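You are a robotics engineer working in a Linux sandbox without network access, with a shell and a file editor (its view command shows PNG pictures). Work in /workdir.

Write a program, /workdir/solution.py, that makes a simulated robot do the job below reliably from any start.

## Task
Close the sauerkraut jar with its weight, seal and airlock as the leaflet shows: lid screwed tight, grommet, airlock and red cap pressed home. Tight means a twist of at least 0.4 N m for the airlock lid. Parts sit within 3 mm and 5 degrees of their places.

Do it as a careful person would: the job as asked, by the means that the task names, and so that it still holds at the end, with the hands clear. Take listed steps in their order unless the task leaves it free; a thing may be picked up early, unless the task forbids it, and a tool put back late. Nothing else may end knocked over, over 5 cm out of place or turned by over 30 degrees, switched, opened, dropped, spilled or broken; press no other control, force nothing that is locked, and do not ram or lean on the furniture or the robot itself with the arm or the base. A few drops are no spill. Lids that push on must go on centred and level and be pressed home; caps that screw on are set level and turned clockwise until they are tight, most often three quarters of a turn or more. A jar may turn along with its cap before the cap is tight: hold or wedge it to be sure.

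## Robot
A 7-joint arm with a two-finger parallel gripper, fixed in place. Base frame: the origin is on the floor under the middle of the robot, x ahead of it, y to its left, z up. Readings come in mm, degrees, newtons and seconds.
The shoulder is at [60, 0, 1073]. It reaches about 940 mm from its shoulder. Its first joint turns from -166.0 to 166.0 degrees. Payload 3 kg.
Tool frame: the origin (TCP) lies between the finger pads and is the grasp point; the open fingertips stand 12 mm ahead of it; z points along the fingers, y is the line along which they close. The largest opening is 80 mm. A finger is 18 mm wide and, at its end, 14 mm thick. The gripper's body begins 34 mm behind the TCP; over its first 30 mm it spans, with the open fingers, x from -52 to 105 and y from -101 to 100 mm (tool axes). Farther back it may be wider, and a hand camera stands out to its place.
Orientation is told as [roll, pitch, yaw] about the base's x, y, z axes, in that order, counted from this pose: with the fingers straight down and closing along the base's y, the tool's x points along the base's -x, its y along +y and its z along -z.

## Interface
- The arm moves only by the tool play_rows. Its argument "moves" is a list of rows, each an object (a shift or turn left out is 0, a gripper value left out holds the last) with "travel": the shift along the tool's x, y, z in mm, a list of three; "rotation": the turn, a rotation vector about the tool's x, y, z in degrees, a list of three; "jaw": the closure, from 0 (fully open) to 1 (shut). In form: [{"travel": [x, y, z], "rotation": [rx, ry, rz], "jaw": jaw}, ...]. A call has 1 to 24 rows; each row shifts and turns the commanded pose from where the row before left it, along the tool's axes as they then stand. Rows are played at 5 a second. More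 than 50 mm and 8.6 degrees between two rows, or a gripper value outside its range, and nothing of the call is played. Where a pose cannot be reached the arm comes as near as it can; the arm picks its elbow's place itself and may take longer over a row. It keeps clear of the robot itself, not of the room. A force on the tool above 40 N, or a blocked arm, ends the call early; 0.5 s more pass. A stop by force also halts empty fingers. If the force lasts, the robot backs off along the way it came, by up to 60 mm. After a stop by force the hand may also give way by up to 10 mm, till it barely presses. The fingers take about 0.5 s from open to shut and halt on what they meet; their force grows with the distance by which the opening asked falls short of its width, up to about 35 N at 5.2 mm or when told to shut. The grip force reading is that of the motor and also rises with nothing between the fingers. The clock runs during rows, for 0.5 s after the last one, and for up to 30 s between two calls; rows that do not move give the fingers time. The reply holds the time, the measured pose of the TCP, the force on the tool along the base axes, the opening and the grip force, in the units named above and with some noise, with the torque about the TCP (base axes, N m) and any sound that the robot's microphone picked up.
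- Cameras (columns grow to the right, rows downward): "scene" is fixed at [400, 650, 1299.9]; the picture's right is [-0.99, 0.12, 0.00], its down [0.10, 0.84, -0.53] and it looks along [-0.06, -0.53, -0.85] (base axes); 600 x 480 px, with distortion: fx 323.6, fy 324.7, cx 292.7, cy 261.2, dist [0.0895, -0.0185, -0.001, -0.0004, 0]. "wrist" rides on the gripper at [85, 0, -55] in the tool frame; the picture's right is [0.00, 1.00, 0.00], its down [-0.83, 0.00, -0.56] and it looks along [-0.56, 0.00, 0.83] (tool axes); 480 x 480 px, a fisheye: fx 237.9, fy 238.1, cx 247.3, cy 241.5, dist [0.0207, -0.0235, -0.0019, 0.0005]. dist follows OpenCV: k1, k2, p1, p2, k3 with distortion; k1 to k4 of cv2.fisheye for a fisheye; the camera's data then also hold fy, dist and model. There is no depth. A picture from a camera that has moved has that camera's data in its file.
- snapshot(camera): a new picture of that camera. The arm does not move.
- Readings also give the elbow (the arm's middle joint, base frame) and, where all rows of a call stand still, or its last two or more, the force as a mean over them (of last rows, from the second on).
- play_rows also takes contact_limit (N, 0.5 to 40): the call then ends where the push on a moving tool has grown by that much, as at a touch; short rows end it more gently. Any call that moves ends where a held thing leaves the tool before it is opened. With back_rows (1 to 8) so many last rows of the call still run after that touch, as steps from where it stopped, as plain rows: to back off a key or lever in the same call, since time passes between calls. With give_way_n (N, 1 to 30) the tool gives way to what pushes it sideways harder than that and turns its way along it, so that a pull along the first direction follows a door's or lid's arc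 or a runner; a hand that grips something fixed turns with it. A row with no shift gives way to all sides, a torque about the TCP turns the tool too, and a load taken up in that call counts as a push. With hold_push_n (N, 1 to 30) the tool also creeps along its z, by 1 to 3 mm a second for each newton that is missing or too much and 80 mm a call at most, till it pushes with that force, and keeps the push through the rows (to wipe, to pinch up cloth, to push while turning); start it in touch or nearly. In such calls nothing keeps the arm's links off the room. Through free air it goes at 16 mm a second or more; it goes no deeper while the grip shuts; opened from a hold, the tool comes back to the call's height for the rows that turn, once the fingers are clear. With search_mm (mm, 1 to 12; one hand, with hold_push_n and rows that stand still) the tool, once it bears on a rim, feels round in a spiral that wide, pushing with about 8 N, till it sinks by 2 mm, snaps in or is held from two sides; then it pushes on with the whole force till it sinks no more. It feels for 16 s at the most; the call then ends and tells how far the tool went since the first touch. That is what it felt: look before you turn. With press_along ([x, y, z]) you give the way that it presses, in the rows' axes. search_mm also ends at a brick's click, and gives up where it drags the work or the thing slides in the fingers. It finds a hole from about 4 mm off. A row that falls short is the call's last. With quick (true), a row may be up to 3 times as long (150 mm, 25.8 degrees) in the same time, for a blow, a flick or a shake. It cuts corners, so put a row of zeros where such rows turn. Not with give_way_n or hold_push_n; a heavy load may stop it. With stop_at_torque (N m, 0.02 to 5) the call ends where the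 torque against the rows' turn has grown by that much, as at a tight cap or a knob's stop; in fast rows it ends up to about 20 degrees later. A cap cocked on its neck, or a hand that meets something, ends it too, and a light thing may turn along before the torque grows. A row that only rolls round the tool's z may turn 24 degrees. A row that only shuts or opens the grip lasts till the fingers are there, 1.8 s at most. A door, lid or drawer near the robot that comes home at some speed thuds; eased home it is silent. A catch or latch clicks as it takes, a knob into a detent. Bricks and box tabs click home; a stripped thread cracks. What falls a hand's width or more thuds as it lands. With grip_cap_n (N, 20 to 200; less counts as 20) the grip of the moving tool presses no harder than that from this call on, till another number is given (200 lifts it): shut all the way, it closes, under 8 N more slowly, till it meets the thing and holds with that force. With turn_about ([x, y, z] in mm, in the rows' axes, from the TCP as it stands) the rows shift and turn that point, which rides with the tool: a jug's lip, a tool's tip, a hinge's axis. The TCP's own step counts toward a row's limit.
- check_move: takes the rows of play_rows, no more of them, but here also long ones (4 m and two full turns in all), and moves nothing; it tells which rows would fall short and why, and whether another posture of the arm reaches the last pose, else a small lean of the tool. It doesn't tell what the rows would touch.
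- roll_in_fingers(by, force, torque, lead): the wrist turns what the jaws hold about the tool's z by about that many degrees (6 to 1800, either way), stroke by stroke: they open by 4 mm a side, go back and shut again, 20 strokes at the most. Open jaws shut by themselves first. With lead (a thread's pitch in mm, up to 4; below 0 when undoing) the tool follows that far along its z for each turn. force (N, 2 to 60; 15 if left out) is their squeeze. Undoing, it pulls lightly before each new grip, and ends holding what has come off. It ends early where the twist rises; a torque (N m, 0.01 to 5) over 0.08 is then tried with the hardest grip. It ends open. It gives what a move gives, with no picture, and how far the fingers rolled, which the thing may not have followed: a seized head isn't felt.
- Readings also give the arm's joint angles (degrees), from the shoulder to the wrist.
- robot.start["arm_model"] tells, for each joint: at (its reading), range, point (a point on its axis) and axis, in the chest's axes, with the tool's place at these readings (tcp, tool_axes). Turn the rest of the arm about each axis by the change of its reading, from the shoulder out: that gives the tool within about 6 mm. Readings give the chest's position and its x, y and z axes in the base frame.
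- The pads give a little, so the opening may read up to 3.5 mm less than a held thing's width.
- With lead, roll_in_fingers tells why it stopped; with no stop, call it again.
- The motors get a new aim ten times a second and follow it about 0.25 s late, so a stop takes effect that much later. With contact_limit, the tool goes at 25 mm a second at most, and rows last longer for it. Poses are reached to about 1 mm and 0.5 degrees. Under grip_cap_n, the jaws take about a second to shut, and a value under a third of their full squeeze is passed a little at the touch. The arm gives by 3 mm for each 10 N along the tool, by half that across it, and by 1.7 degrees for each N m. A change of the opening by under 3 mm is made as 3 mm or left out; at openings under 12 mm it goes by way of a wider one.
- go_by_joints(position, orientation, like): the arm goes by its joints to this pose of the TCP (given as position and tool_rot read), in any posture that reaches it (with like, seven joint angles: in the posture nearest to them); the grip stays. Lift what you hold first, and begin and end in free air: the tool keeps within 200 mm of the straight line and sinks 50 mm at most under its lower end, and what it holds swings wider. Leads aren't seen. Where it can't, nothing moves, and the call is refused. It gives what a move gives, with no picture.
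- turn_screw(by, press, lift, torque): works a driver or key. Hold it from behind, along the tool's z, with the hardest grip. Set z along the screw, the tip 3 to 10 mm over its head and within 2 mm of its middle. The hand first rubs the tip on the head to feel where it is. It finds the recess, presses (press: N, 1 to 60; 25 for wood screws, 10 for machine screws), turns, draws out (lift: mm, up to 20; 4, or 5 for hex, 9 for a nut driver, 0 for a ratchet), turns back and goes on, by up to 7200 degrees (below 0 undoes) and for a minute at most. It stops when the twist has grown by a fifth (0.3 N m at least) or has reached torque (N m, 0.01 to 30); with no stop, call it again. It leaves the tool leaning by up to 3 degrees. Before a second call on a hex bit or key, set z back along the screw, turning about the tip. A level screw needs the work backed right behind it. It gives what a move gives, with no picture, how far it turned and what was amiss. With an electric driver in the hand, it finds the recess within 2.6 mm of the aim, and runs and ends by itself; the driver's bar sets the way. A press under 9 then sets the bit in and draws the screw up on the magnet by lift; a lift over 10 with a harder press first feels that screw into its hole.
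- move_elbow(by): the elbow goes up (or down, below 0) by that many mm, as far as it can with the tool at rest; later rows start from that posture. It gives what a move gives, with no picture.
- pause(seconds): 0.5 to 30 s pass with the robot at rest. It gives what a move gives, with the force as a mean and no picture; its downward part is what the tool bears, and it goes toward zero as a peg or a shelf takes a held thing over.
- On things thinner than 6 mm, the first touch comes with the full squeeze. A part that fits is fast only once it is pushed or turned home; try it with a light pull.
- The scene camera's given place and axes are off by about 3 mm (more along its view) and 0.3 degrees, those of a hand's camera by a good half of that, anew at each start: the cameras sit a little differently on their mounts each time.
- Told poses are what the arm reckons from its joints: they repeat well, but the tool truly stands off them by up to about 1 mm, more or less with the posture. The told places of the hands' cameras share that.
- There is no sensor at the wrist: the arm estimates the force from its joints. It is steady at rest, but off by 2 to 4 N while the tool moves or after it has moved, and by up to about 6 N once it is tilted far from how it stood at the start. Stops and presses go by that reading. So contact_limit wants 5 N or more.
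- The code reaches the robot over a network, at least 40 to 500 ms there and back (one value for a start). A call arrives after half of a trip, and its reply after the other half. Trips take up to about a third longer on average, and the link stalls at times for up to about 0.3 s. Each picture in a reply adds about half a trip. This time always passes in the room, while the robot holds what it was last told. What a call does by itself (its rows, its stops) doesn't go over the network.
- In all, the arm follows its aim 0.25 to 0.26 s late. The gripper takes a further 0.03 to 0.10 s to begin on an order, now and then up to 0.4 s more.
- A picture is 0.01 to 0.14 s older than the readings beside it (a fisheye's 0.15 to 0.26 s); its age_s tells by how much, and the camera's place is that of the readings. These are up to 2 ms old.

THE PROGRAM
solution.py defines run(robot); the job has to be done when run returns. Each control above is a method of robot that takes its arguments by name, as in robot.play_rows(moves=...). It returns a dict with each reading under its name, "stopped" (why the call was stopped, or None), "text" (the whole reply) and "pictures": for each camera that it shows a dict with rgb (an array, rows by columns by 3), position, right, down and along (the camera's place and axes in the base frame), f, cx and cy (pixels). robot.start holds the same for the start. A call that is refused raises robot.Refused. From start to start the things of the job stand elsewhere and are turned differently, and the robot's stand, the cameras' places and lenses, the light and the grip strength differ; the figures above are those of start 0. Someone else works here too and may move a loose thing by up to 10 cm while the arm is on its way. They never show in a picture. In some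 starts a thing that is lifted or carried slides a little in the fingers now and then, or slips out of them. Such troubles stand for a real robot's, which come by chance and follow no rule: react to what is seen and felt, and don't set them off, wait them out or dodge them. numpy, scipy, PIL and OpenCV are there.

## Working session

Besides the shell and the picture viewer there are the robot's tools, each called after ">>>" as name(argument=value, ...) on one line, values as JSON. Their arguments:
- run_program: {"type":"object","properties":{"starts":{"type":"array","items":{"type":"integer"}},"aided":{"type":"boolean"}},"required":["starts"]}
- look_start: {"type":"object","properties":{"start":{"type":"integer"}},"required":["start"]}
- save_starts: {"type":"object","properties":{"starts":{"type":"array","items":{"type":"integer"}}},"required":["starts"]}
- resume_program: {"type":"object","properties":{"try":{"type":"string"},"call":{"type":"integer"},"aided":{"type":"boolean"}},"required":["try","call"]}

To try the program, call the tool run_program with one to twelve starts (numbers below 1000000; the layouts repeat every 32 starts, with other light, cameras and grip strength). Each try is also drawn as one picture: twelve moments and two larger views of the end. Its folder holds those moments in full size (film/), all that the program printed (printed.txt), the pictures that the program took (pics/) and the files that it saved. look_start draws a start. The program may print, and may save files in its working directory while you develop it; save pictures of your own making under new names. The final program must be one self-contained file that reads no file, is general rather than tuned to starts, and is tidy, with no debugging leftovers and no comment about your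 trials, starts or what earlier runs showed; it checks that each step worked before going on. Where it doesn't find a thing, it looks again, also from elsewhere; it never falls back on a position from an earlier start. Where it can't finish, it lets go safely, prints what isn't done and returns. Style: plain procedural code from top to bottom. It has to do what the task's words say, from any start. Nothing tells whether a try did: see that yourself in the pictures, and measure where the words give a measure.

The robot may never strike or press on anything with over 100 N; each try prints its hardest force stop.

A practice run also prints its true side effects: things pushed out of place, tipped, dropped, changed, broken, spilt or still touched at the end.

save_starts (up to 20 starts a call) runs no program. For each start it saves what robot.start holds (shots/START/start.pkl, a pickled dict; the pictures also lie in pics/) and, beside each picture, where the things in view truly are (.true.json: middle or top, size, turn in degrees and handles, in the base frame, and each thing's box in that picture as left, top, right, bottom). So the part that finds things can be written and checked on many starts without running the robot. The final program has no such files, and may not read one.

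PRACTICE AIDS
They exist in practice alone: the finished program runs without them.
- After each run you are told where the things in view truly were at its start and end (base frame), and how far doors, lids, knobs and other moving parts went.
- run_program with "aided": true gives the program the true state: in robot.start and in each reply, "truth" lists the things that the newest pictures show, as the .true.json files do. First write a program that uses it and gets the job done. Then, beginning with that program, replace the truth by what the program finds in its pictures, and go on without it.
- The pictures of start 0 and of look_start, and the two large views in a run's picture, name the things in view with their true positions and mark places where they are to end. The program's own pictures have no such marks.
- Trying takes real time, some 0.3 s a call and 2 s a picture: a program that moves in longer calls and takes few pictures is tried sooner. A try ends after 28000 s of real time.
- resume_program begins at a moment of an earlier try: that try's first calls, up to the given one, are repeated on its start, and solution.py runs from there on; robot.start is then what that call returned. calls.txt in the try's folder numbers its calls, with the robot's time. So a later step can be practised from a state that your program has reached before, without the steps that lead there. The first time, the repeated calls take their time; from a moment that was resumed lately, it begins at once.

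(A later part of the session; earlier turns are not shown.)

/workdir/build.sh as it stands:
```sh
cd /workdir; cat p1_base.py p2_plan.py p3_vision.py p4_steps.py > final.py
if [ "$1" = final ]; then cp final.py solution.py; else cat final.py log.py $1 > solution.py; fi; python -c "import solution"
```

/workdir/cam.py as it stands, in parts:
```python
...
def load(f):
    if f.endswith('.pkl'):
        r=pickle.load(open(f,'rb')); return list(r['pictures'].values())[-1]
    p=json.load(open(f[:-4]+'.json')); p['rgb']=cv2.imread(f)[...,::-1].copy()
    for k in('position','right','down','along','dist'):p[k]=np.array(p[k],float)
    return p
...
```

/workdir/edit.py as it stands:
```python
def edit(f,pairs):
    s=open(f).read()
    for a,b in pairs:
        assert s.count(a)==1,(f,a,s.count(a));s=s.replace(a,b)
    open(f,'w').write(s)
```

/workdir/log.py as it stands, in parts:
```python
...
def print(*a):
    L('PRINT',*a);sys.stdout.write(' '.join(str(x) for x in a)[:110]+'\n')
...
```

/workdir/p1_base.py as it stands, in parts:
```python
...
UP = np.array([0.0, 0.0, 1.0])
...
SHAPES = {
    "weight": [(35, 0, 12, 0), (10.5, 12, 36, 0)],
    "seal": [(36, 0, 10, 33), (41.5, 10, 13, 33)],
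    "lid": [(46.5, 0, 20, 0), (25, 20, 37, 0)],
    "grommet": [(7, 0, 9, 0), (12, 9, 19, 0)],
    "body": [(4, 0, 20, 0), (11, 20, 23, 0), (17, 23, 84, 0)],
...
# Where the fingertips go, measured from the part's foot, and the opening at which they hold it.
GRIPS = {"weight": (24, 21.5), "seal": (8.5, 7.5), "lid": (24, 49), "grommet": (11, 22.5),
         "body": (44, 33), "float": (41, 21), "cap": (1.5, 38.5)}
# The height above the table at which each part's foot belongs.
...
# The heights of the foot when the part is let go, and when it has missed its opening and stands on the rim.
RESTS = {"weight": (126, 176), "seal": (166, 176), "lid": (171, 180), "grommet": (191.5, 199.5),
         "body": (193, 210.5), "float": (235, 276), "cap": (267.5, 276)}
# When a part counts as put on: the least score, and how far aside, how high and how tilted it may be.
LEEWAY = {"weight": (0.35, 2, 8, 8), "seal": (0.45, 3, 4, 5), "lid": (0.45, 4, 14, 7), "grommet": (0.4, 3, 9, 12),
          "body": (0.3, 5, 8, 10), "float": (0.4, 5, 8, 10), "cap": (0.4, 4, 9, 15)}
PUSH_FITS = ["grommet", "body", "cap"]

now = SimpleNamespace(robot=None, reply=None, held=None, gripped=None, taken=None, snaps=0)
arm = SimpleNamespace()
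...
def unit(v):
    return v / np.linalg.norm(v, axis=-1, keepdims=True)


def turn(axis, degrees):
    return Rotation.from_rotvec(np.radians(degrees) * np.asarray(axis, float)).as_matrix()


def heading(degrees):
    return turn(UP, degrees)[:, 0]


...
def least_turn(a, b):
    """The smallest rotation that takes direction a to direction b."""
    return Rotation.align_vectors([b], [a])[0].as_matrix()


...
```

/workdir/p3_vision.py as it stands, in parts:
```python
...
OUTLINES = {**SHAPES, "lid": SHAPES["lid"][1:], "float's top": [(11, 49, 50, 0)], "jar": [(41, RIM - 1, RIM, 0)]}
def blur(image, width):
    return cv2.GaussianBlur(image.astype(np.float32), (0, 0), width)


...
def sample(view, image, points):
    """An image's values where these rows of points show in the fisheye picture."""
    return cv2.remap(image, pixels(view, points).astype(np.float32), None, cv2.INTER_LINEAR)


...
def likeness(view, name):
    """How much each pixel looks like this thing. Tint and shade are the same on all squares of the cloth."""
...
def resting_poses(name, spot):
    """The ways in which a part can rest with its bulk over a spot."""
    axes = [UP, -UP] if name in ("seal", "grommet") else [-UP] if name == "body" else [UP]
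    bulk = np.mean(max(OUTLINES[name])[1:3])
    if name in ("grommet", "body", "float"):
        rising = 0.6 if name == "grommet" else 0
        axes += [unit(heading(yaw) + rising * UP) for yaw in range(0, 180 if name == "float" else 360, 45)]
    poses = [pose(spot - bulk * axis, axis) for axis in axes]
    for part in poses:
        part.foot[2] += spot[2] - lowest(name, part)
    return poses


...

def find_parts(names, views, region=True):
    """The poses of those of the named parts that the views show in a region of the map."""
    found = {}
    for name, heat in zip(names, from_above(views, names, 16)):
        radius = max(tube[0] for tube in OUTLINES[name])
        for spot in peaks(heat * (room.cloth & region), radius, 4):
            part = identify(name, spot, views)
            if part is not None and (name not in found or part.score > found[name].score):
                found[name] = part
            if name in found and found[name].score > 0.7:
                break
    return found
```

```bash
cd /workdir; cat t35.py; cat t54.py; cat offp.py; cat off.py; cat ex4.py
```

```text
from offp import *
def layout(k):
    r,F,t,st=pickle.load(open(f'tmp/lay{k}.pkl','rb'));vars(room).update(r);room.parts=dict(F);room.fitted=[]
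    learn_arm(st);now.reply=st
    j,e=inverse((room.jar+360*UP)[None],tool_axes(jar_bearing()+90)[None],np.array([[jar_bearing(),10,0,110,0,60,-60.]]),40)
    p,a,_=forward(j);now.reply={'joint angles':j[0],'position':p[0],'tool_rot':Rotation.from_matrix(a[0]@TOOL_DOWN).as_euler('xyz',degrees=True)}
    return t

def truep(t,n,est):
    c=np.array(t[n]['centre'],float)
    if t[n]['tilt']<3: return pose(c-length(n)/2*UP)
    return est
if __name__=='__main__':
  for k in range(int(sys.argv[1]),int(sys.argv[2])):
    t=layout(k);o=f'{k:2}'
    for n in SHAPES:room.parts[n]=truep(t,n,room.parts[n])
    for n in SHAPES:
        r,op=ways_to_grip(n,room.parts[n])
        if r:o+=f' | {n[:2]} {r[0].gap:3.0f} {angle_between(r[0].axes[:,2],-UP):2.0f}{"*" if op<GRIPS[n][1]+18 else " "}'
        else:
            t0=time.time();r=ways_to_shove(n,room.parts[n])
            o+=f' | {n[:2]} '+(f'SHOVE {r[0].shift} gap {r[0].gap:.0f} slant {angle_between(r[0].axes[:,2],-UP):2.0f} {time.time()-t0:.0f}s' if r else ' NONE  ')
        room.fitted.append(n);room.parts.pop(n)
    print(o,flush=True)
from off import *
import re,glob
def spread(view,centre,normal,radius):
    around=np.linspace(0,2*np.pi,24,endpoint=False)
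    ring=np.column_stack([np.cos(around),np.sin(around),0*around])@least_turn(UP,normal).T
    pts=centre+np.linspace(.15,.85,8)[:,None,None]*radius*ring
    b=np.log(sample(view,blur(view.picture['rgb'].max(axis=-1),.5),pts)+6)
    l=sample(view,likeness(view,name),pts)>.5
    if l.mean()<.5:return np.nan,np.nan
    side=centre-normal*np.linspace(3,10,4)[:,None,None]+radius*ring
    vis=(ring@unit(view.eye-centre)>.1)
    s=np.log(sample(view,blur(view.picture['rgb'].max(axis=-1),.5),side)+6)[:,vis]
    return np.subtract(*np.percentile(b[l],[90,10])),(np.percentile(s,80)-np.percentile(b[l],25)) if vis.any() else np.nan
def show(tag,name_,V,c,tilt):
    global name;name=name_
    axes=[UP] if tilt in(0,180) else [heading(y) for y in range(0,180,30)]
    fits=[fit(name,pose(c-length(name)/2*a,a),V,(3,3,1,0,0,20),6) for a in axes]
    p=max(fits,key=lambda p:p.score);p=fit(name,p,V,(2,2,.3,0,0,5),3)
    out=[]
    for k,v in enumerate(V):
        for sign in(-1,1):
            end=middle(name,p)+sign*length(name)/2*p.axis;f=sign*p.axis@unit(v.eye-end)
            if f>.12:out.append(f'v{k} end{sign:+d} f {f:.2f} %.2f %.2f'%spread(v,end,sign*p.axis,SHAPES[name][0][0]))
    print(tag,name,tilt,f'{p.score:.2f}',' | '.join(out))
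for d,n,v,c,tilt,yaw in sorted(pickle.load(open('tmp/drops.pkl','rb')),key=lambda r:(r[1],r[4])):
    if n in('cap','float'):show(d[-3:],n,[loadview(f'{d}/v{k:03}.pkl') for k in(v-1,v)],c,tilt)
for d in sorted(glob.glob('runs/029_*')):
    s=open(d+'/log.txt').read()
    for n in('float','cap'):
        m=re.findall(r'found v(\d+) '+n+r' \S+ \[(.*?)\]',s)[-1];v=int(m[0])
        show(d[-3:],n,[loadview(f'{d}/v{k:03}.pkl') for k in(v-1,v)],np.array(m[1].split(),float),0)
# offline planning harness
import pickle,time,sys
exec(open('final.py').read())
np.set_printoptions(precision=1,suppress=True,linewidth=200)
def state(f):
    st,maps,cloth,T,armv,j=pickle.load(open(f,'rb'))
    vars(camera).update(st['camera']);vars(room).update(st['room']);room.maps=maps;room.cloth=cloth;vars(arm).update(armv);vars(now).update(st['now'])
    p,a,_=forward(np.array([j],float))
    now.reply={'joint angles':j,'position':p[0],'tool_rot':Rotation.from_matrix(a[0]@TOOL_DOWN).as_euler('xyz',degrees=True)}
    return T
def mapimg(T=None,c=None,w=700,scale=1.3):
    c=room.jar[:2] if c is None else c
    n=int(w*scale);x,y=np.meshgrid(np.arange(n)/scale-w/2,np.arange(n)/scale-w/2)
    P=np.dstack([c[0]-y,c[1]-x,0*x+TABLE+5]);img=np.full((n,n,3),255,np.uint8)
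    for h,col in((5,(200,200,200)),(20,(150,200,230)),(35,(120,120,120)),(100,(40,40,40))):
        P[...,2]=TABLE+h;img[gaps(P,obstacles(),floor=-np.inf)<0.5]=col
    for k,p in room.parts.items():
        for q,r in((p.foot,2),(middle(k,p),4)):cv2.circle(img,(int((c[1]-q[1]+w/2)*scale),int((c[0]-q[0]+w/2)*scale)),r,(0,0,255),-1)
        cv2.putText(img,k,(int((c[1]-q[1]+w/2)*scale)+8,int((c[0]-q[0]+w/2)*scale)),0,.5,(255,0,0))
    return img
# offline harness
from data import *
import time
exec(open('p1_base.py').read()+open('p2_plan.py').read()+open('p3_vision.py').read())
np.set_printoptions(precision=2,suppress=True,linewidth=200)
class Fake:
    def snapshot(self,camera): return self.r
    def pause(self,seconds): return now.reply
now.robot=Fake();camera.mount=np.array([85,0,-55.5])
def getview(f):
    r=pickle.load(open(f,'rb'));now.robot.r=r;now.reply=r['reply'];return snapshot()
def views_of(s,names=VIEWS):
    camera.error=np.zeros(6);room.jar=None;room.parts={};room.maps=[]
    V=[getview(f'{DIRS[s]}/{v}.pkl') for v in names];balance(V);return V
def P(foot,axis=UP):return SimpleNamespace(foot=np.array(foot,float),axis=np.array(axis,float))
def truepart(t,n):
    c=np.array(t[n]['centre'])
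    if n=='body':
        a=-heading(t[n]['yaw']);return P(c-42*a,a)
    return P([c[0],c[1],740 if n=='jar' else t[n]['foot_top_z'][0]])
def overlay(v,n,part,w=None,size=300):
    c=part.foot+part.axis*(OUTLINES[n][0][1]+OUTLINES[n][-1][2])/2
    p=dict(v.picture,position=v.eye,right=v.axes[:,0],down=v.axes[:,1],along=v.axes[:,2])
    w=w or {'grommet':50,'cap':70,'float':80}.get(n,120)
    im,to=aimed(p,c,w,size);e=edges(n,part,v,0)
    for q,f,s_ in zip(to(e.points),to(e.points+e.found[:,None]*e.outward),e.strength):
        cv2.circle(im,tuple((q*16).astype(int)),10,(0,255,0),-1,cv2.LINE_AA,4)
        if s_>.3:cv2.circle(im,tuple((f*16).astype(int)),10,(255,0,255),-1,cv2.LINE_AA,4)
    return im
from mont import mont
def setup(s,names=VIEWS):
    t,_=T(s);V=views_of(s,names);room.jar=truepart(t,'jar').foot;camera.error=pickle.load(open('tmp/cal.pkl','rb'))[s]
    for v in V:aim(v)
    return t,V
def loadview(f):
    """a view from a logged run, with that run's state"""
    r=pickle.load(open(f,'rb'));st=r['state']
    vars(camera).update(st['camera']);vars(room).update(st['room']);now.held=st['held']
    now.robot.r=r;now.reply=r['reply'];v=snapshot();v.T=r['T'];return v
def crop(v,c,w,size=300,img=None):
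    p=dict(v.picture,position=v.eye,right=v.axes[:,0],down=v.axes[:,1],along=v.axes[:,2])
    if img is not None:p['rgb']=img
    return aimed(p,np.array(c,float),w,size)[0]

def run(robot):
    robot=_R(robot);_tr(robot.start)
    now.robot, now.reply = robot, robot.start
    learn_arm(robot.start)
    place, axes = tool_pose()
    camera.mount = (robot.start["pictures"]["wrist"]["position"] - place) @ axes
    survey()
    rng=np.random.default_rng(int(abs(room.jar[1]+room.parts['cap'].foot[0])))
    for name in ['float','cap','seal','lid','grommet','float','cap','lid','seal','weight']:
        try:
            if _T[name]['tilt']>20:continue
            part=locate(name);go_overhead()
            routes,opening=ways_to_grip(name,part)
            pick(name,part,routes,opening);go_overhead()
            p,a=tool_pose();goal=p+(room.jar-p)*[1,1,0]*rng.uniform(0,.6)
            lean=rng.choice([0,0,1])*rng.uniform(50,100)
            go_to([(goal,tool_axes(jar_bearing()+y,lean),abs(y)) for y in(0,30,-30)],40,1,name)
            p=tool_pose()[0]
            set_jaws(GRIPS[name][1]+4);now.held=None;act('pause',seconds=3)
            go_to([(goal,tool_axes(jar_bearing()+y),abs(y)) for y in(0,30,-30)],40,1,name);snapshot()
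            c=np.array(_T[name]['centre']);room.parts.pop(name,None)
            look_at(c);t=_T[name]
            L('DROP',name,f'lean {lean:.0f} v{_n[0]} flew {np.linalg.norm((t["centre"]-p)[:2]):.0f}',t['centre'],t['tilt'],t['yaw'])
            room.parts[name]=pose([*t['centre'][:2],740])
        except (Trouble,robot.Refused) as e:
            L('TROUBLE',name,e);now.held=None;set_jaws(80);go_overhead()
```

```bash
cd /workdir && grep -h " shut " runs/02[789]_*/log.txt | awk '{print $4}' | sort -n | uniq -c | head -20; echo; for d in runs/028_* runs/029_*; do awk '/>> put_on seal/,/>> let_go seal/' $d/log.txt | grep -E "held|search|let_go" | cut -c1-190 | tr '\n' '|'; echo; done
```

```text
     45 0.0
      1 7.0
      1 7.2
      2 7.3
      1 7.5
      1 7.6
      3 7.7
      7 7.8
      2 7.9
      5 8.0
      3 8.1
      2 12.0
      2 12.2
      1 12.3
      1 12.4
      1 12.5
      1 12.6
      1 12.7
      2 12.9
      2 13.0

[121 193s]  fit see_held seal v22 score 0.93 moved [ 0.6 0.2 -0.5] 0.7deg err [-0.4 0.1 -0.5] tilt 0.5/0|[121 193s]  held seal slide [-0.6 0.4 0.6] 0.7deg 8.0 err [-0.4 0.1 -0.5] tilt 0.5/0|[125 199s] >> let_go seal foot [ -0.2  0.5 166.3] err [-0.3 -0.1 -0.2] tilt 0.4/0 true [ 0  0 913]|
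[122 222s]  fit see_held seal v22 score 0.88 moved [-1.4 0.1 0.3] 0.3deg err [-0.8 -0.8 0.4] tilt 0.2/0|[122 222s]  held seal slide [-1.5 0.4 0. ] 0.3deg 7.8 err [-0.8 -0.8 0.4] tilt 0.2/0|[126 228s] >> let_go seal foot [ -0.1  0. 166.7] err [-0.6 -0.6 0.2] tilt 0.2/0 true [ 0  0 913]|
[144 272s]  . [ 558.4 305.1 1098.9] F [ 1.4 1.3 -0.8] Tz -0.18 0.0 [-53 413 785] 78 HEARD thud, thud STOP row 3: the held thing left the tool; the commanded pose is |[144 272s] PRINT Trouble with the seal: stopped in row 3: the held thing left the tool; the commanded pose is now the measured one|
[120 208s]  fit see_held seal v22 score 0.89 moved [-0. -0.2 0.2] 0.3deg err [ 1.1 -0.3 0.2] tilt 0.3/0|[120 208s]  held seal slide [-0.1 0.  0. ] 0.3deg 7.5 err [ 1.1 -0.3 0.2] tilt 0.3/0|[124 215s] >> let_go seal foot [ 0.8 -0.2 167.6] err [ 0.5 -0.5 1.1] tilt 0.0/1 true [ 1  0 913]|
[121 198s]  fit see_held seal v22 score 0.89 moved [-0. -0.1 -1.5] 1.0deg err [ 0.1 0.3 -0.7] tilt 0.9/0|[121 198s]  held seal slide [0.1 0.3 1.4] 1.0deg 7.8 err [ 0.1 0.3 -0.7] tilt 0.9/0|[125 204s] >> let_go seal foot [ -0.4 -0.2 164.4] err [ 0.2 -0.5 -2.1] tilt 0.2/0 true [ 0  0 913]|
[120 223s]  fit see_held seal v22 score 0.89 moved [-0.5 0.6 -0.7] 0.4deg err [ 0.5 0.3 -0.6] tilt 0.6/0|[120 223s]  held seal slide [-0.9 0.2 0.7] 0.5deg 8.1 err [ 0.5 0.3 -0.6] tilt 0.6/0|[124 230s] >> let_go seal foot [ 0.3 -0. 166.5] err [0.5 0.9 0. ] tilt 0.2/1 true [ 0 -1 913]|
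[123 220s]  fit see_held seal v22 score 0.90 moved [-0.8 -0.1 -0.7] 0.3deg err [ 0.6 0.1 -0.5] tilt 0.6/0|[123 220s]  held seal slide [ 0.6 -0.2 0.6] 0.4deg 7.7 err [ 0.6 0.1 -0.5] tilt 0.6/0|[127 227s] >> let_go seal foot [ -0.2 -0.1 166.1] err [ 0.2 0.2 -0.4] tilt 0.1/0 true [ -1  0 913]|
[120 204s]  fit see_held seal v22 score 0.90 moved [ 0.7 0.3 -0.7] 0.3deg err [ 0.4 -0.2 0.1] tilt 0.5/0|[120 204s]  held seal slide [-1.3 -0.2 0.2] 0.4deg 7.8 err [ 0.4 -0.2 0.1] tilt 0.5/0|[124 210s] >> let_go seal foot [ 0.5 -0.3 166.7] err [0.4 0.3 0.2] tilt 0.2/1 true [ 0 -1 913]|
[123 195s]  fit see_held seal v22 score 0.88 moved [-0.4 0.2 -1. ] 1.4deg err [-0.3 -0.2 0. ] tilt 1.2/1|[123 195s]  held seal slide [-0.2 0.2 1. ] 1.4deg 7.6 err [-0.3 -0.2 0. ] tilt 1.2/1|[127 201s] >> let_go seal foot [ -0.2  0.2 168.4] err [ 0.7 -0. -0.1] tilt 0.2/0 true [ -1  0 915]|
[121 192s]  fit see_held seal v22 score 0.90 moved [ 0. -0. -0.4] 0.1deg err [ 0.5 0.3 -0.4] tilt 0.3/0|[121 192s]  held seal slide [-0.1 -0.2 0.4] 0.1deg 8.0 err [ 0.5 0.3 -0.4] tilt 0.3/0|[125 198s] >> let_go seal foot [ 0.9  0.3 167.5] err [-0.1 0.1 -1. ] tilt 0.2/0 true [ 1  0 915]|
[154 246s]  fit see_held seal v27 score 0.92 moved [0.4 0. 0.2] 0.6deg err [ 0.7 0.4 -0.1] tilt 0.6/0|[154 246s]  held seal slide [-0.4 0.2 0.3] 0.7deg 7.8 err [ 0.7 0.4 -0.1] tilt 0.6/0|[158 252s] >> let_go seal foot [ -0.4  0.4 167.3] err [ 0.1 0.6 -0.2] tilt 0.1/1 true [ 0  0 914]|
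[159 277s]  fit see_held seal v27 score 0.92 moved [-0.5 0.4 -0.8] 0.5deg err [ 0.9 1.5 -0.1] tilt 0.5/1|[159 277s]  held seal slide [0.1 0.6 0.8] 0.5deg 7.8 err [ 0.9 1.5 -0.1] tilt 0.5/1|[163 284s] >> let_go seal foot [ 0.9 -0.3 168.8] err [0.4 1.6 0.3] tilt 0.0/1 true [ 1 -1 915]|
[154 256s]  fit see_held seal v27 score 0.88 moved [-0.4 0.1 -0.2] 0.5deg err [0.2 0.2 0.1] tilt 0.6/1|[154 256s]  held seal slide [0.2 0.1 0.6] 0.5deg 7.8 err [0.2 0.2 0.1] tilt 0.6/1|[158 262s] >> let_go seal foot [ 0.2 -0.2 166.6] err [ 0.2 -0.1 0.1] tilt 0.1/0 true [ 0  0 913]|
[121 201s]  fit see_held seal v22 score 0.92 moved [-0.8 0.4 -0.1] 0.0deg err [0.4 0.5 0. ] tilt 0.2/0|[121 201s]  held seal slide [-0.6 0.3 0.4] 0.1deg 7.2 err [0.4 0.5 0. ] tilt 0.2/0|[125 208s] >> let_go seal foot [ 0.1  0.5 167.1] err [0.5 1. 0.6] tilt 0.2/0 true [ 0  0 913]|
[121 204s]  fit see_held seal v22 score 0.88 moved [ 0.1 -0. -1.5] 1.7deg err [ 0.4 -0.4 -1. ] tilt 1.7/0|[121 204s]  held seal slide [-0.3 0.3 1.7] 1.7deg 7.8 err [ 0.4 -0.4 -1. ] tilt 1.7/0|[125 211s] >> let_go seal foot [ -0.1 -0.1 164. ] err [ 0.3 -0. -2.5] tilt 0.1/0 true [ -1  0 913]|
[121 193s]  fit see_held seal v22 score 0.91 moved [ 0.1 -0.4 0.7] 0.4deg err [-0.4 -0.3 1. ] tilt 0.3/0|[121 193s]  held seal slide [ 0.1 -0.2 -0.4] 0.4deg 7.9 err [-0.4 -0.3 1. ] tilt 0.3/0|[125 200s] >> let_go seal foot [ 0.  0. 168.3] err [-0.9 -0.5 0.8] tilt 0.3/1 true [ 1  0 914]|
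[153 272s]  fit see_held seal v27 score 0.86 moved [ 0.4 0.3 -0.2] 0.1deg err [0.1 0.1 0.6] tilt 0.2/0|[153 272s]  held seal slide [-0.5 -0.2 -0.1] 0.1deg 7.0 err [0.1 0.1 0.6] tilt 0.2/0|[157 279s] >> let_go seal foot [ 0.5  0.2 168.4] err [ 0.1 -0.  0.9] tilt 0.1/0 true [ 0  0 914]|
[120 229s]  fit see_held seal v22 score 0.85 moved [-0.8 -0.4 -0.6] 0.7deg err [ 0.6 -0.3 0.1] tilt 0.8/0|[120 229s]  held seal slide [ 1. -0.3 0.8] 0.7deg 7.6 err [ 0.6 -0.3 0.1] tilt 0.8/0|[124 237s] >> let_go seal foot [ 0.2 -0.1 165.9] err [ 0.1 -0.3 -0.6] tilt 0.1/0 true [ 0  0 913]|
[120 205s]  fit see_held seal v22 score 0.93 moved [0.2 0.5 0.3] 0.2deg err [ 0.3 -0.3 -0.7] tilt 0.2/1|[120 205s]  held seal slide [-0.2 0.4 -0.1] 0.2deg 7.0 err [ 0.3 -0.3 -0.7] tilt 0.2/1|[124 211s] >> let_go seal foot [ 0.5  0. 167.8] err [-0.3 0.7 -0.7] tilt 0.2/1 true [ 1 -1 915]|
[157 282s]  fit see_held seal v27 score 0.88 moved [-0.1 0.5 -0.4] 0.4deg err [-0.2 1.1 -0.4] tilt 0.5/0|[157 282s]  held seal slide [-0.2 0.3 0.5] 0.4deg 8.0 err [-0.2 1.1 -0.4] tilt 0.5/0|[161 289s] >> let_go seal foot [ -0.2  0.7 165.8] err [-0.2 1.3 -0.7] tilt 0.2/0 true [ 0  1 913]|
```

```bash
cd /workdir && sh build.sh && (OMP_NUM_THREADS=1 python t35.py 0 16 > tmp/a.txt & OMP_NUM_THREADS=1 python t35.py 16 32 > tmp/b.txt; wait; cat tmp/a.txt tmp/b.txt)
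```

```text
 0 | we  20  0  | se  39  0  | li  64  0  | gr   3 23* | bo SHOVE [-28.6  74.7   0. ] gap 14 slant 14 17s | fl  82  0  | ca  12  0 
 1 | we  60  8  | se  43  0  | li  34  8  | gr  21  8  | bo   4 37  | fl  82  0  | ca  12  0 
 2 | we  65  0  | se  18  8  | li  43 30  | gr SHOVE [-21.6 -12.6   0. ] gap 16 slant 26 8s | bo  21 15  | fl  36  0  | ca  12  0 
 3 | we  65  0  | se  49  0  | li  48  0  | gr  42  0  | bo  12 22  | fl  18 30  | ca  12  0 
 4 | we  39  0  | se  49  0  | li  64  0  | gr  24 15  | bo  23  8  | fl  31  0  | ca  12 15 
 5 | we  55  0  | se  44  8  | li  25  8  | gr  33  0  | bo  20 15  | fl  55  0  | ca  12  0 
 6 | we  49  0  | se  32  0  | li  50  0  | gr   7 30* | bo  22 15  | fl  82  0  | ca  12  0 
 7 | we  44  0  | se  23  0  | li  61  0  | gr   6  8  | bo   4 23  | fl  79  0  | ca  12  0 
 8 | we  18  0  | se  35  0  | li  22  0  | gr  12 15  | bo  18  8  | fl  47  0  | ca  12  0 
 9 | we  36  0  | se  49  0  | li  37  0  | gr  22  8  | bo  16 15  | fl  14 15  | ca  12  0 
10 | we  65  0  | se  28  0  | li  64  0  | gr   7 15  | bo  16 15  | fl  32  0  | ca  12  0 
11 | we  47  0  | se  16  0  | li  58  0  | gr  34  0  | bo  19 15  | fl  70  0  | ca  12  0 
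12 | we  52  0  | se  42  0  | li  34  8  | gr  35  0  | bo  18 23  | fl  24 15  | ca  14  8 
13 | we  55  0  | se  29  0  | li  21  8  | gr  38  0  | bo  18 23  | fl  77  0  | ca  12  0 
14 | we  65  0  | se  49  0  | li SHOVE [-24.1   6.5   0. ] gap 24 slant 14 16s | gr  15  8  | bo  17 17  | fl  30  0  | ca  14  8 
15 | we  53  0  | se  49  0  | li  62  0  | gr  14 23  | bo   4 47  | fl  82  0  | ca  12  0 
16 | we  18  0  | se  35  0  | li  28  0  | gr  23  8  | bo  22 15  | fl  57 15  | ca  12  0 
17 | we  35  0  | se  31  0  | li  53  0  | gr  35  8  | bo   7 17* | fl  37  0  | ca  12  0 
18 | we  65  0  | se  40  0  | li  19  0  | gr  35  0  | bo  14 15  | fl  65  0  | ca  12  0 
19 | we  38  0  | se  32  8  | li  64  0  | gr  32  0  | bo  12 40  | fl  44  0  | ca  12  0 
20 | we  47  0  | se  41  0  | li  44  0  | gr  21 15  | bo  18  0  | fl  78  0  | ca  16 15 
21 | we  44  0  | se  49  0  | li  60  0  | gr  29  8  | bo  18 17  | fl  26 23  | ca  12  0 
22 | we  34  0  | se  28  0  | li  19  8  | gr  38  0  | bo  10 30  | fl  22  0  | ca  12  0 
23 | we  29  8  | se  49  0  | li  34  0  | gr  17  8  | bo   1 15  | fl  82  0  | ca  12  0 
24 | we  36  0  | se  49  0  | li  33  8  | gr  16  0  | bo   5 40  | fl  82  0  | ca  12  0 
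25 | we  31  8  | se  49  0  | li  64  0  | gr  21  0  | bo  15 15  | fl  82  0  | ca  12  0 
26 | we  49  0  | se  25  0  | li  44  0  | gr  13  8  | bo  27 15  | fl  35  0  | ca  12  0 
27 | we  65  0  | se  49  0  | li  64  0  | gr   9  0  | bo  16 15  | fl  27  0  | ca  15 15 
28 | we  38  0  | se  18  0  | li  48  0  | gr  30 15  | bo  18 21  | fl  82  0  | ca  12  0 
29 | we  46  0  | se  14  0  | li  28  0  | gr  26  8  | bo SHOVE [ 67.  -99.6   0. ] gap 14 slant  9 19s | fl  29  0  | ca  12  0 
30 | we  46  0  | se  38  0  | li  32  8  | gr  33  0  | bo  21 21* | fl  82  0  | ca  19 30 
31 | we  51  0  | se  23  0  | li  19  0  | gr  25  8  | bo   6 15  | fl  70  0  | ca  12  0 
```

```bash
cd /workdir && cp p1_base.py tmp/p1_old.py && cp p3_vision.py tmp/p3_old.py && cp p4_steps.py tmp/p4_old.py && cat > tmp/e1.py <<'EOF'
import sys; sys.path.insert(0,'/workdir')
from edit import edit
edit('p1_base.py',[
('''GRIPS = {"weight": (24, 21.5), "seal": (8.5, 7.5), "lid": (24, 49), "grommet": (11, 22.5),
         "body": (44, 33), "float": (41, 21), "cap": (1.5, 38.5)}''',
'''GRIPS = {"weight": (24, 21.5), "seal": (3, 7.5), "lid": (22.5, 49), "grommet": (10.5, 22.5),
         "body": (44, 33), "float": (38.5, 21), "cap": (1.5, 38.5)}'''),
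('''RESTS = {"weight": (126, 176), "seal": (166, 176), "lid": (171, 180), "grommet": (191.5, 199.5),
         "body": (193, 210.5), "float": (235, 276), "cap": (267.5, 276)}''',
'''RESTS = {"weight": (126, 176), "seal": (172, 176), "lid": (171, 180), "grommet": (191.5, 199.5),
         "body": (193, 210.5), "float": (237.5, 276), "cap": (267.5, 276)}'''),
('"weight": (0.35, 2, 8, 8)','"weight": (0.35, 3, 8, 8)'),
('held=None, gripped=None, taken=None, snaps=0','held=None, gripped=None, snaps=0'),
])
edit('p3_vision.py',[
('''    axes = [UP, -UP] if name in ("seal", "grommet") else [-UP] if name == "body" else [UP]
    bulk = np.mean(max(OUTLINES[name])[1:3])
    if name in ("grommet", "body", "float"):
        rising = 0.6 if name == "grommet" else 0
        axes += [unit(heading(yaw) + rising * UP) for yaw in range(0, 180 if name == "float" else 360, 45)]
''','''    axes = [turn(UP, yaw) @ turn([0, 1, 0], tilt) @ UP for tilt in TILTS[name]
            for yaw in (range(0, 180 if name in CUPS else 360, 45) if tilt % 180 else [0])]
    bulk = np.mean(max(OUTLINES[name])[1:3])
'''),
('''def find_parts(names, views, region=True):''','''def is_hollow(name, view, end, outward):
    """Whether a cup's end is its open one: a hollow lies partly in shade, while a closed end is evenly lit."""
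    ring = heading(np.arange(0, 360, 15)[:, None]) @ least_turn(UP, outward).T
    points = end + np.linspace(0.15, 0.85, 8)[:, None, None] * SHAPES[name][0][0] * ring
    brightness = np.log(sample(view, blur(view.picture["rgb"].max(axis=-1), 0.5), points) + 6)
    brightness = brightness[sample(view, likeness(view, name), points) > 0.5]
    return len(brightness) > 50 and np.ptp(np.percentile(brightness, [10, 90])) > 0.34


def find_parts(names, views, region=True):'''),
])
edit('p1_base.py',[
('''PUSH_FITS = ["grommet", "body", "cap"]
''','''# The tilts at which a part can rest. Cups show the same outline either way up.
TILTS = {"weight": [0, 140], "seal": [0, 180], "lid": [0], "grommet": [0, 58, 90, 180],
         "body": [90, 180], "float": [0, 90], "cap": [0, 90]}
CUPS = ["float", "cap"]
PUSH_FITS = ["grommet", "body", "cap"]
'''),
('return turn(UP, degrees)[:, 0]','return turn(UP, degrees)[..., 0]'),
])
EOF
python tmp/e1.py; cat edit.py; python - <<'EOF'
import pickle
for r in sorted(pickle.load(open('/workdir/tmp/drops.pkl','rb')),key=lambda r:(r[1],r[4])):print(r[0][-12:],r[1],r[2],[round(x) for x in r[3]],r[4],r[5])
EOF
```

```text
def edit(f,pairs):
    s=open(f).read()
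    for a,b in pairs:
        assert s.count(a)==1,(f,a,s.count(a));s=s.replace(a,b)
    open(f,'w').write(s)
037_start169 cap 42 [530, 206, 746] 0 33.0
037_start172 cap 25 [687, 70, 746] 0 56.0
037_start180 cap 22 [657, 261, 746] 0 37.0
037_start183 cap 25 [280, 396, 746] 0 37.0
037_start161 cap 25 [687, 245, 747] 180 100.0
037_start172 cap 50 [857, 208, 747] 180 -75.0
037_start180 cap 56 [708, 345, 747] 180 -113.0
037_start183 cap 56 [538, 649, 747] 180 -168.0
037_start161 float 18 [669, 270, 765] 0 -17.0
037_start161 float 52 [675, 202, 765] 0 11.0
037_start180 float 49 [493, 364, 765] 0 76.0
037_start183 float 18 [429, 559, 765] 0 55.0
037_start171 float 18 [503, 390, 751] 89 150.0
037_start172 float 18 [702, 116, 751] 89 92.0
037_start183 float 49 [241, 604, 751] 89 -89.0
037_start164 float 18 [622, 129, 751] 90 -63.0
037_start169 float 18 [783, 206, 751] 90 -60.0
037_start178 float 18 [801, 230, 751] 90 -80.0
037_start171 grommet 43 [819, 49, 749] 0 68.0
037_start164 grommet 41 [792, 61, 750] 57 18.0
037_start183 grommet 42 [689, 545, 750] 57 176.0
037_start161 grommet 45 [849, 72, 751] 90 165.0
037_start172 grommet 43 [850, 76, 751] 90 -149.0
037_start180 grommet 42 [608, 93, 789] 180 -17.0
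037_start164 lid 34 [550, -229, 758] 0 94.0
037_start164 lid 55 [942, -154, 758] 0 -122.0
037_start171 lid 36 [632, 36, 758] 0 179.0
037_start172 lid 36 [680, -108, 758] 0 28.0
037_start180 lid 35 [593, -24, 758] 0 131.0
037_start183 lid 35 [599, 308, 758] 0 131.0
037_start183 lid 63 [591, 315, 758] 0 10.0
037_start169 lid 35 [798, -203, 770] 142 -82.0
037_start161 lid 38 [813, -173, 758] 180 10.0
037_start172 lid 57 [697, -101, 758] 180 39.0
037_start178 lid 33 [891, 16, 758] 180 -28.0
037_start161 seal 31 [603, 191, 746] 0 -179.0
037_start164 seal 27 [568, 272, 746] 0 -76.0
037_start169 seal 48 [670, 327, 746] 0 31.0
037_start180 seal 28 [570, 393, 746] 0 68.0
037_start180 seal 67 [570, 393, 746] 0 68.0
037_start183 seal 71 [404, 526, 746] 0 68.0
037_start169 seal 28 [703, 157, 755] 14 -76.0
037_start171 seal 29 [667, 350, 1095] 63 -40.0
037_start178 seal 41 [707, 177, 778] 68 23.0
037_start164 weight 65 [765, 211, 758] 0 141.0
037_start172 weight 82 [596, 189, 758] 0 -135.0
037_start178 weight 48 [441, 93, 758] 0 73.0
037_start161 weight 62 [729, 106, 763] 9 128.0
037_start169 weight 55 [637, 135, 761] 140 -147.0
037_start183 weight 78 [559, 493, 761] 140 -145.0
```

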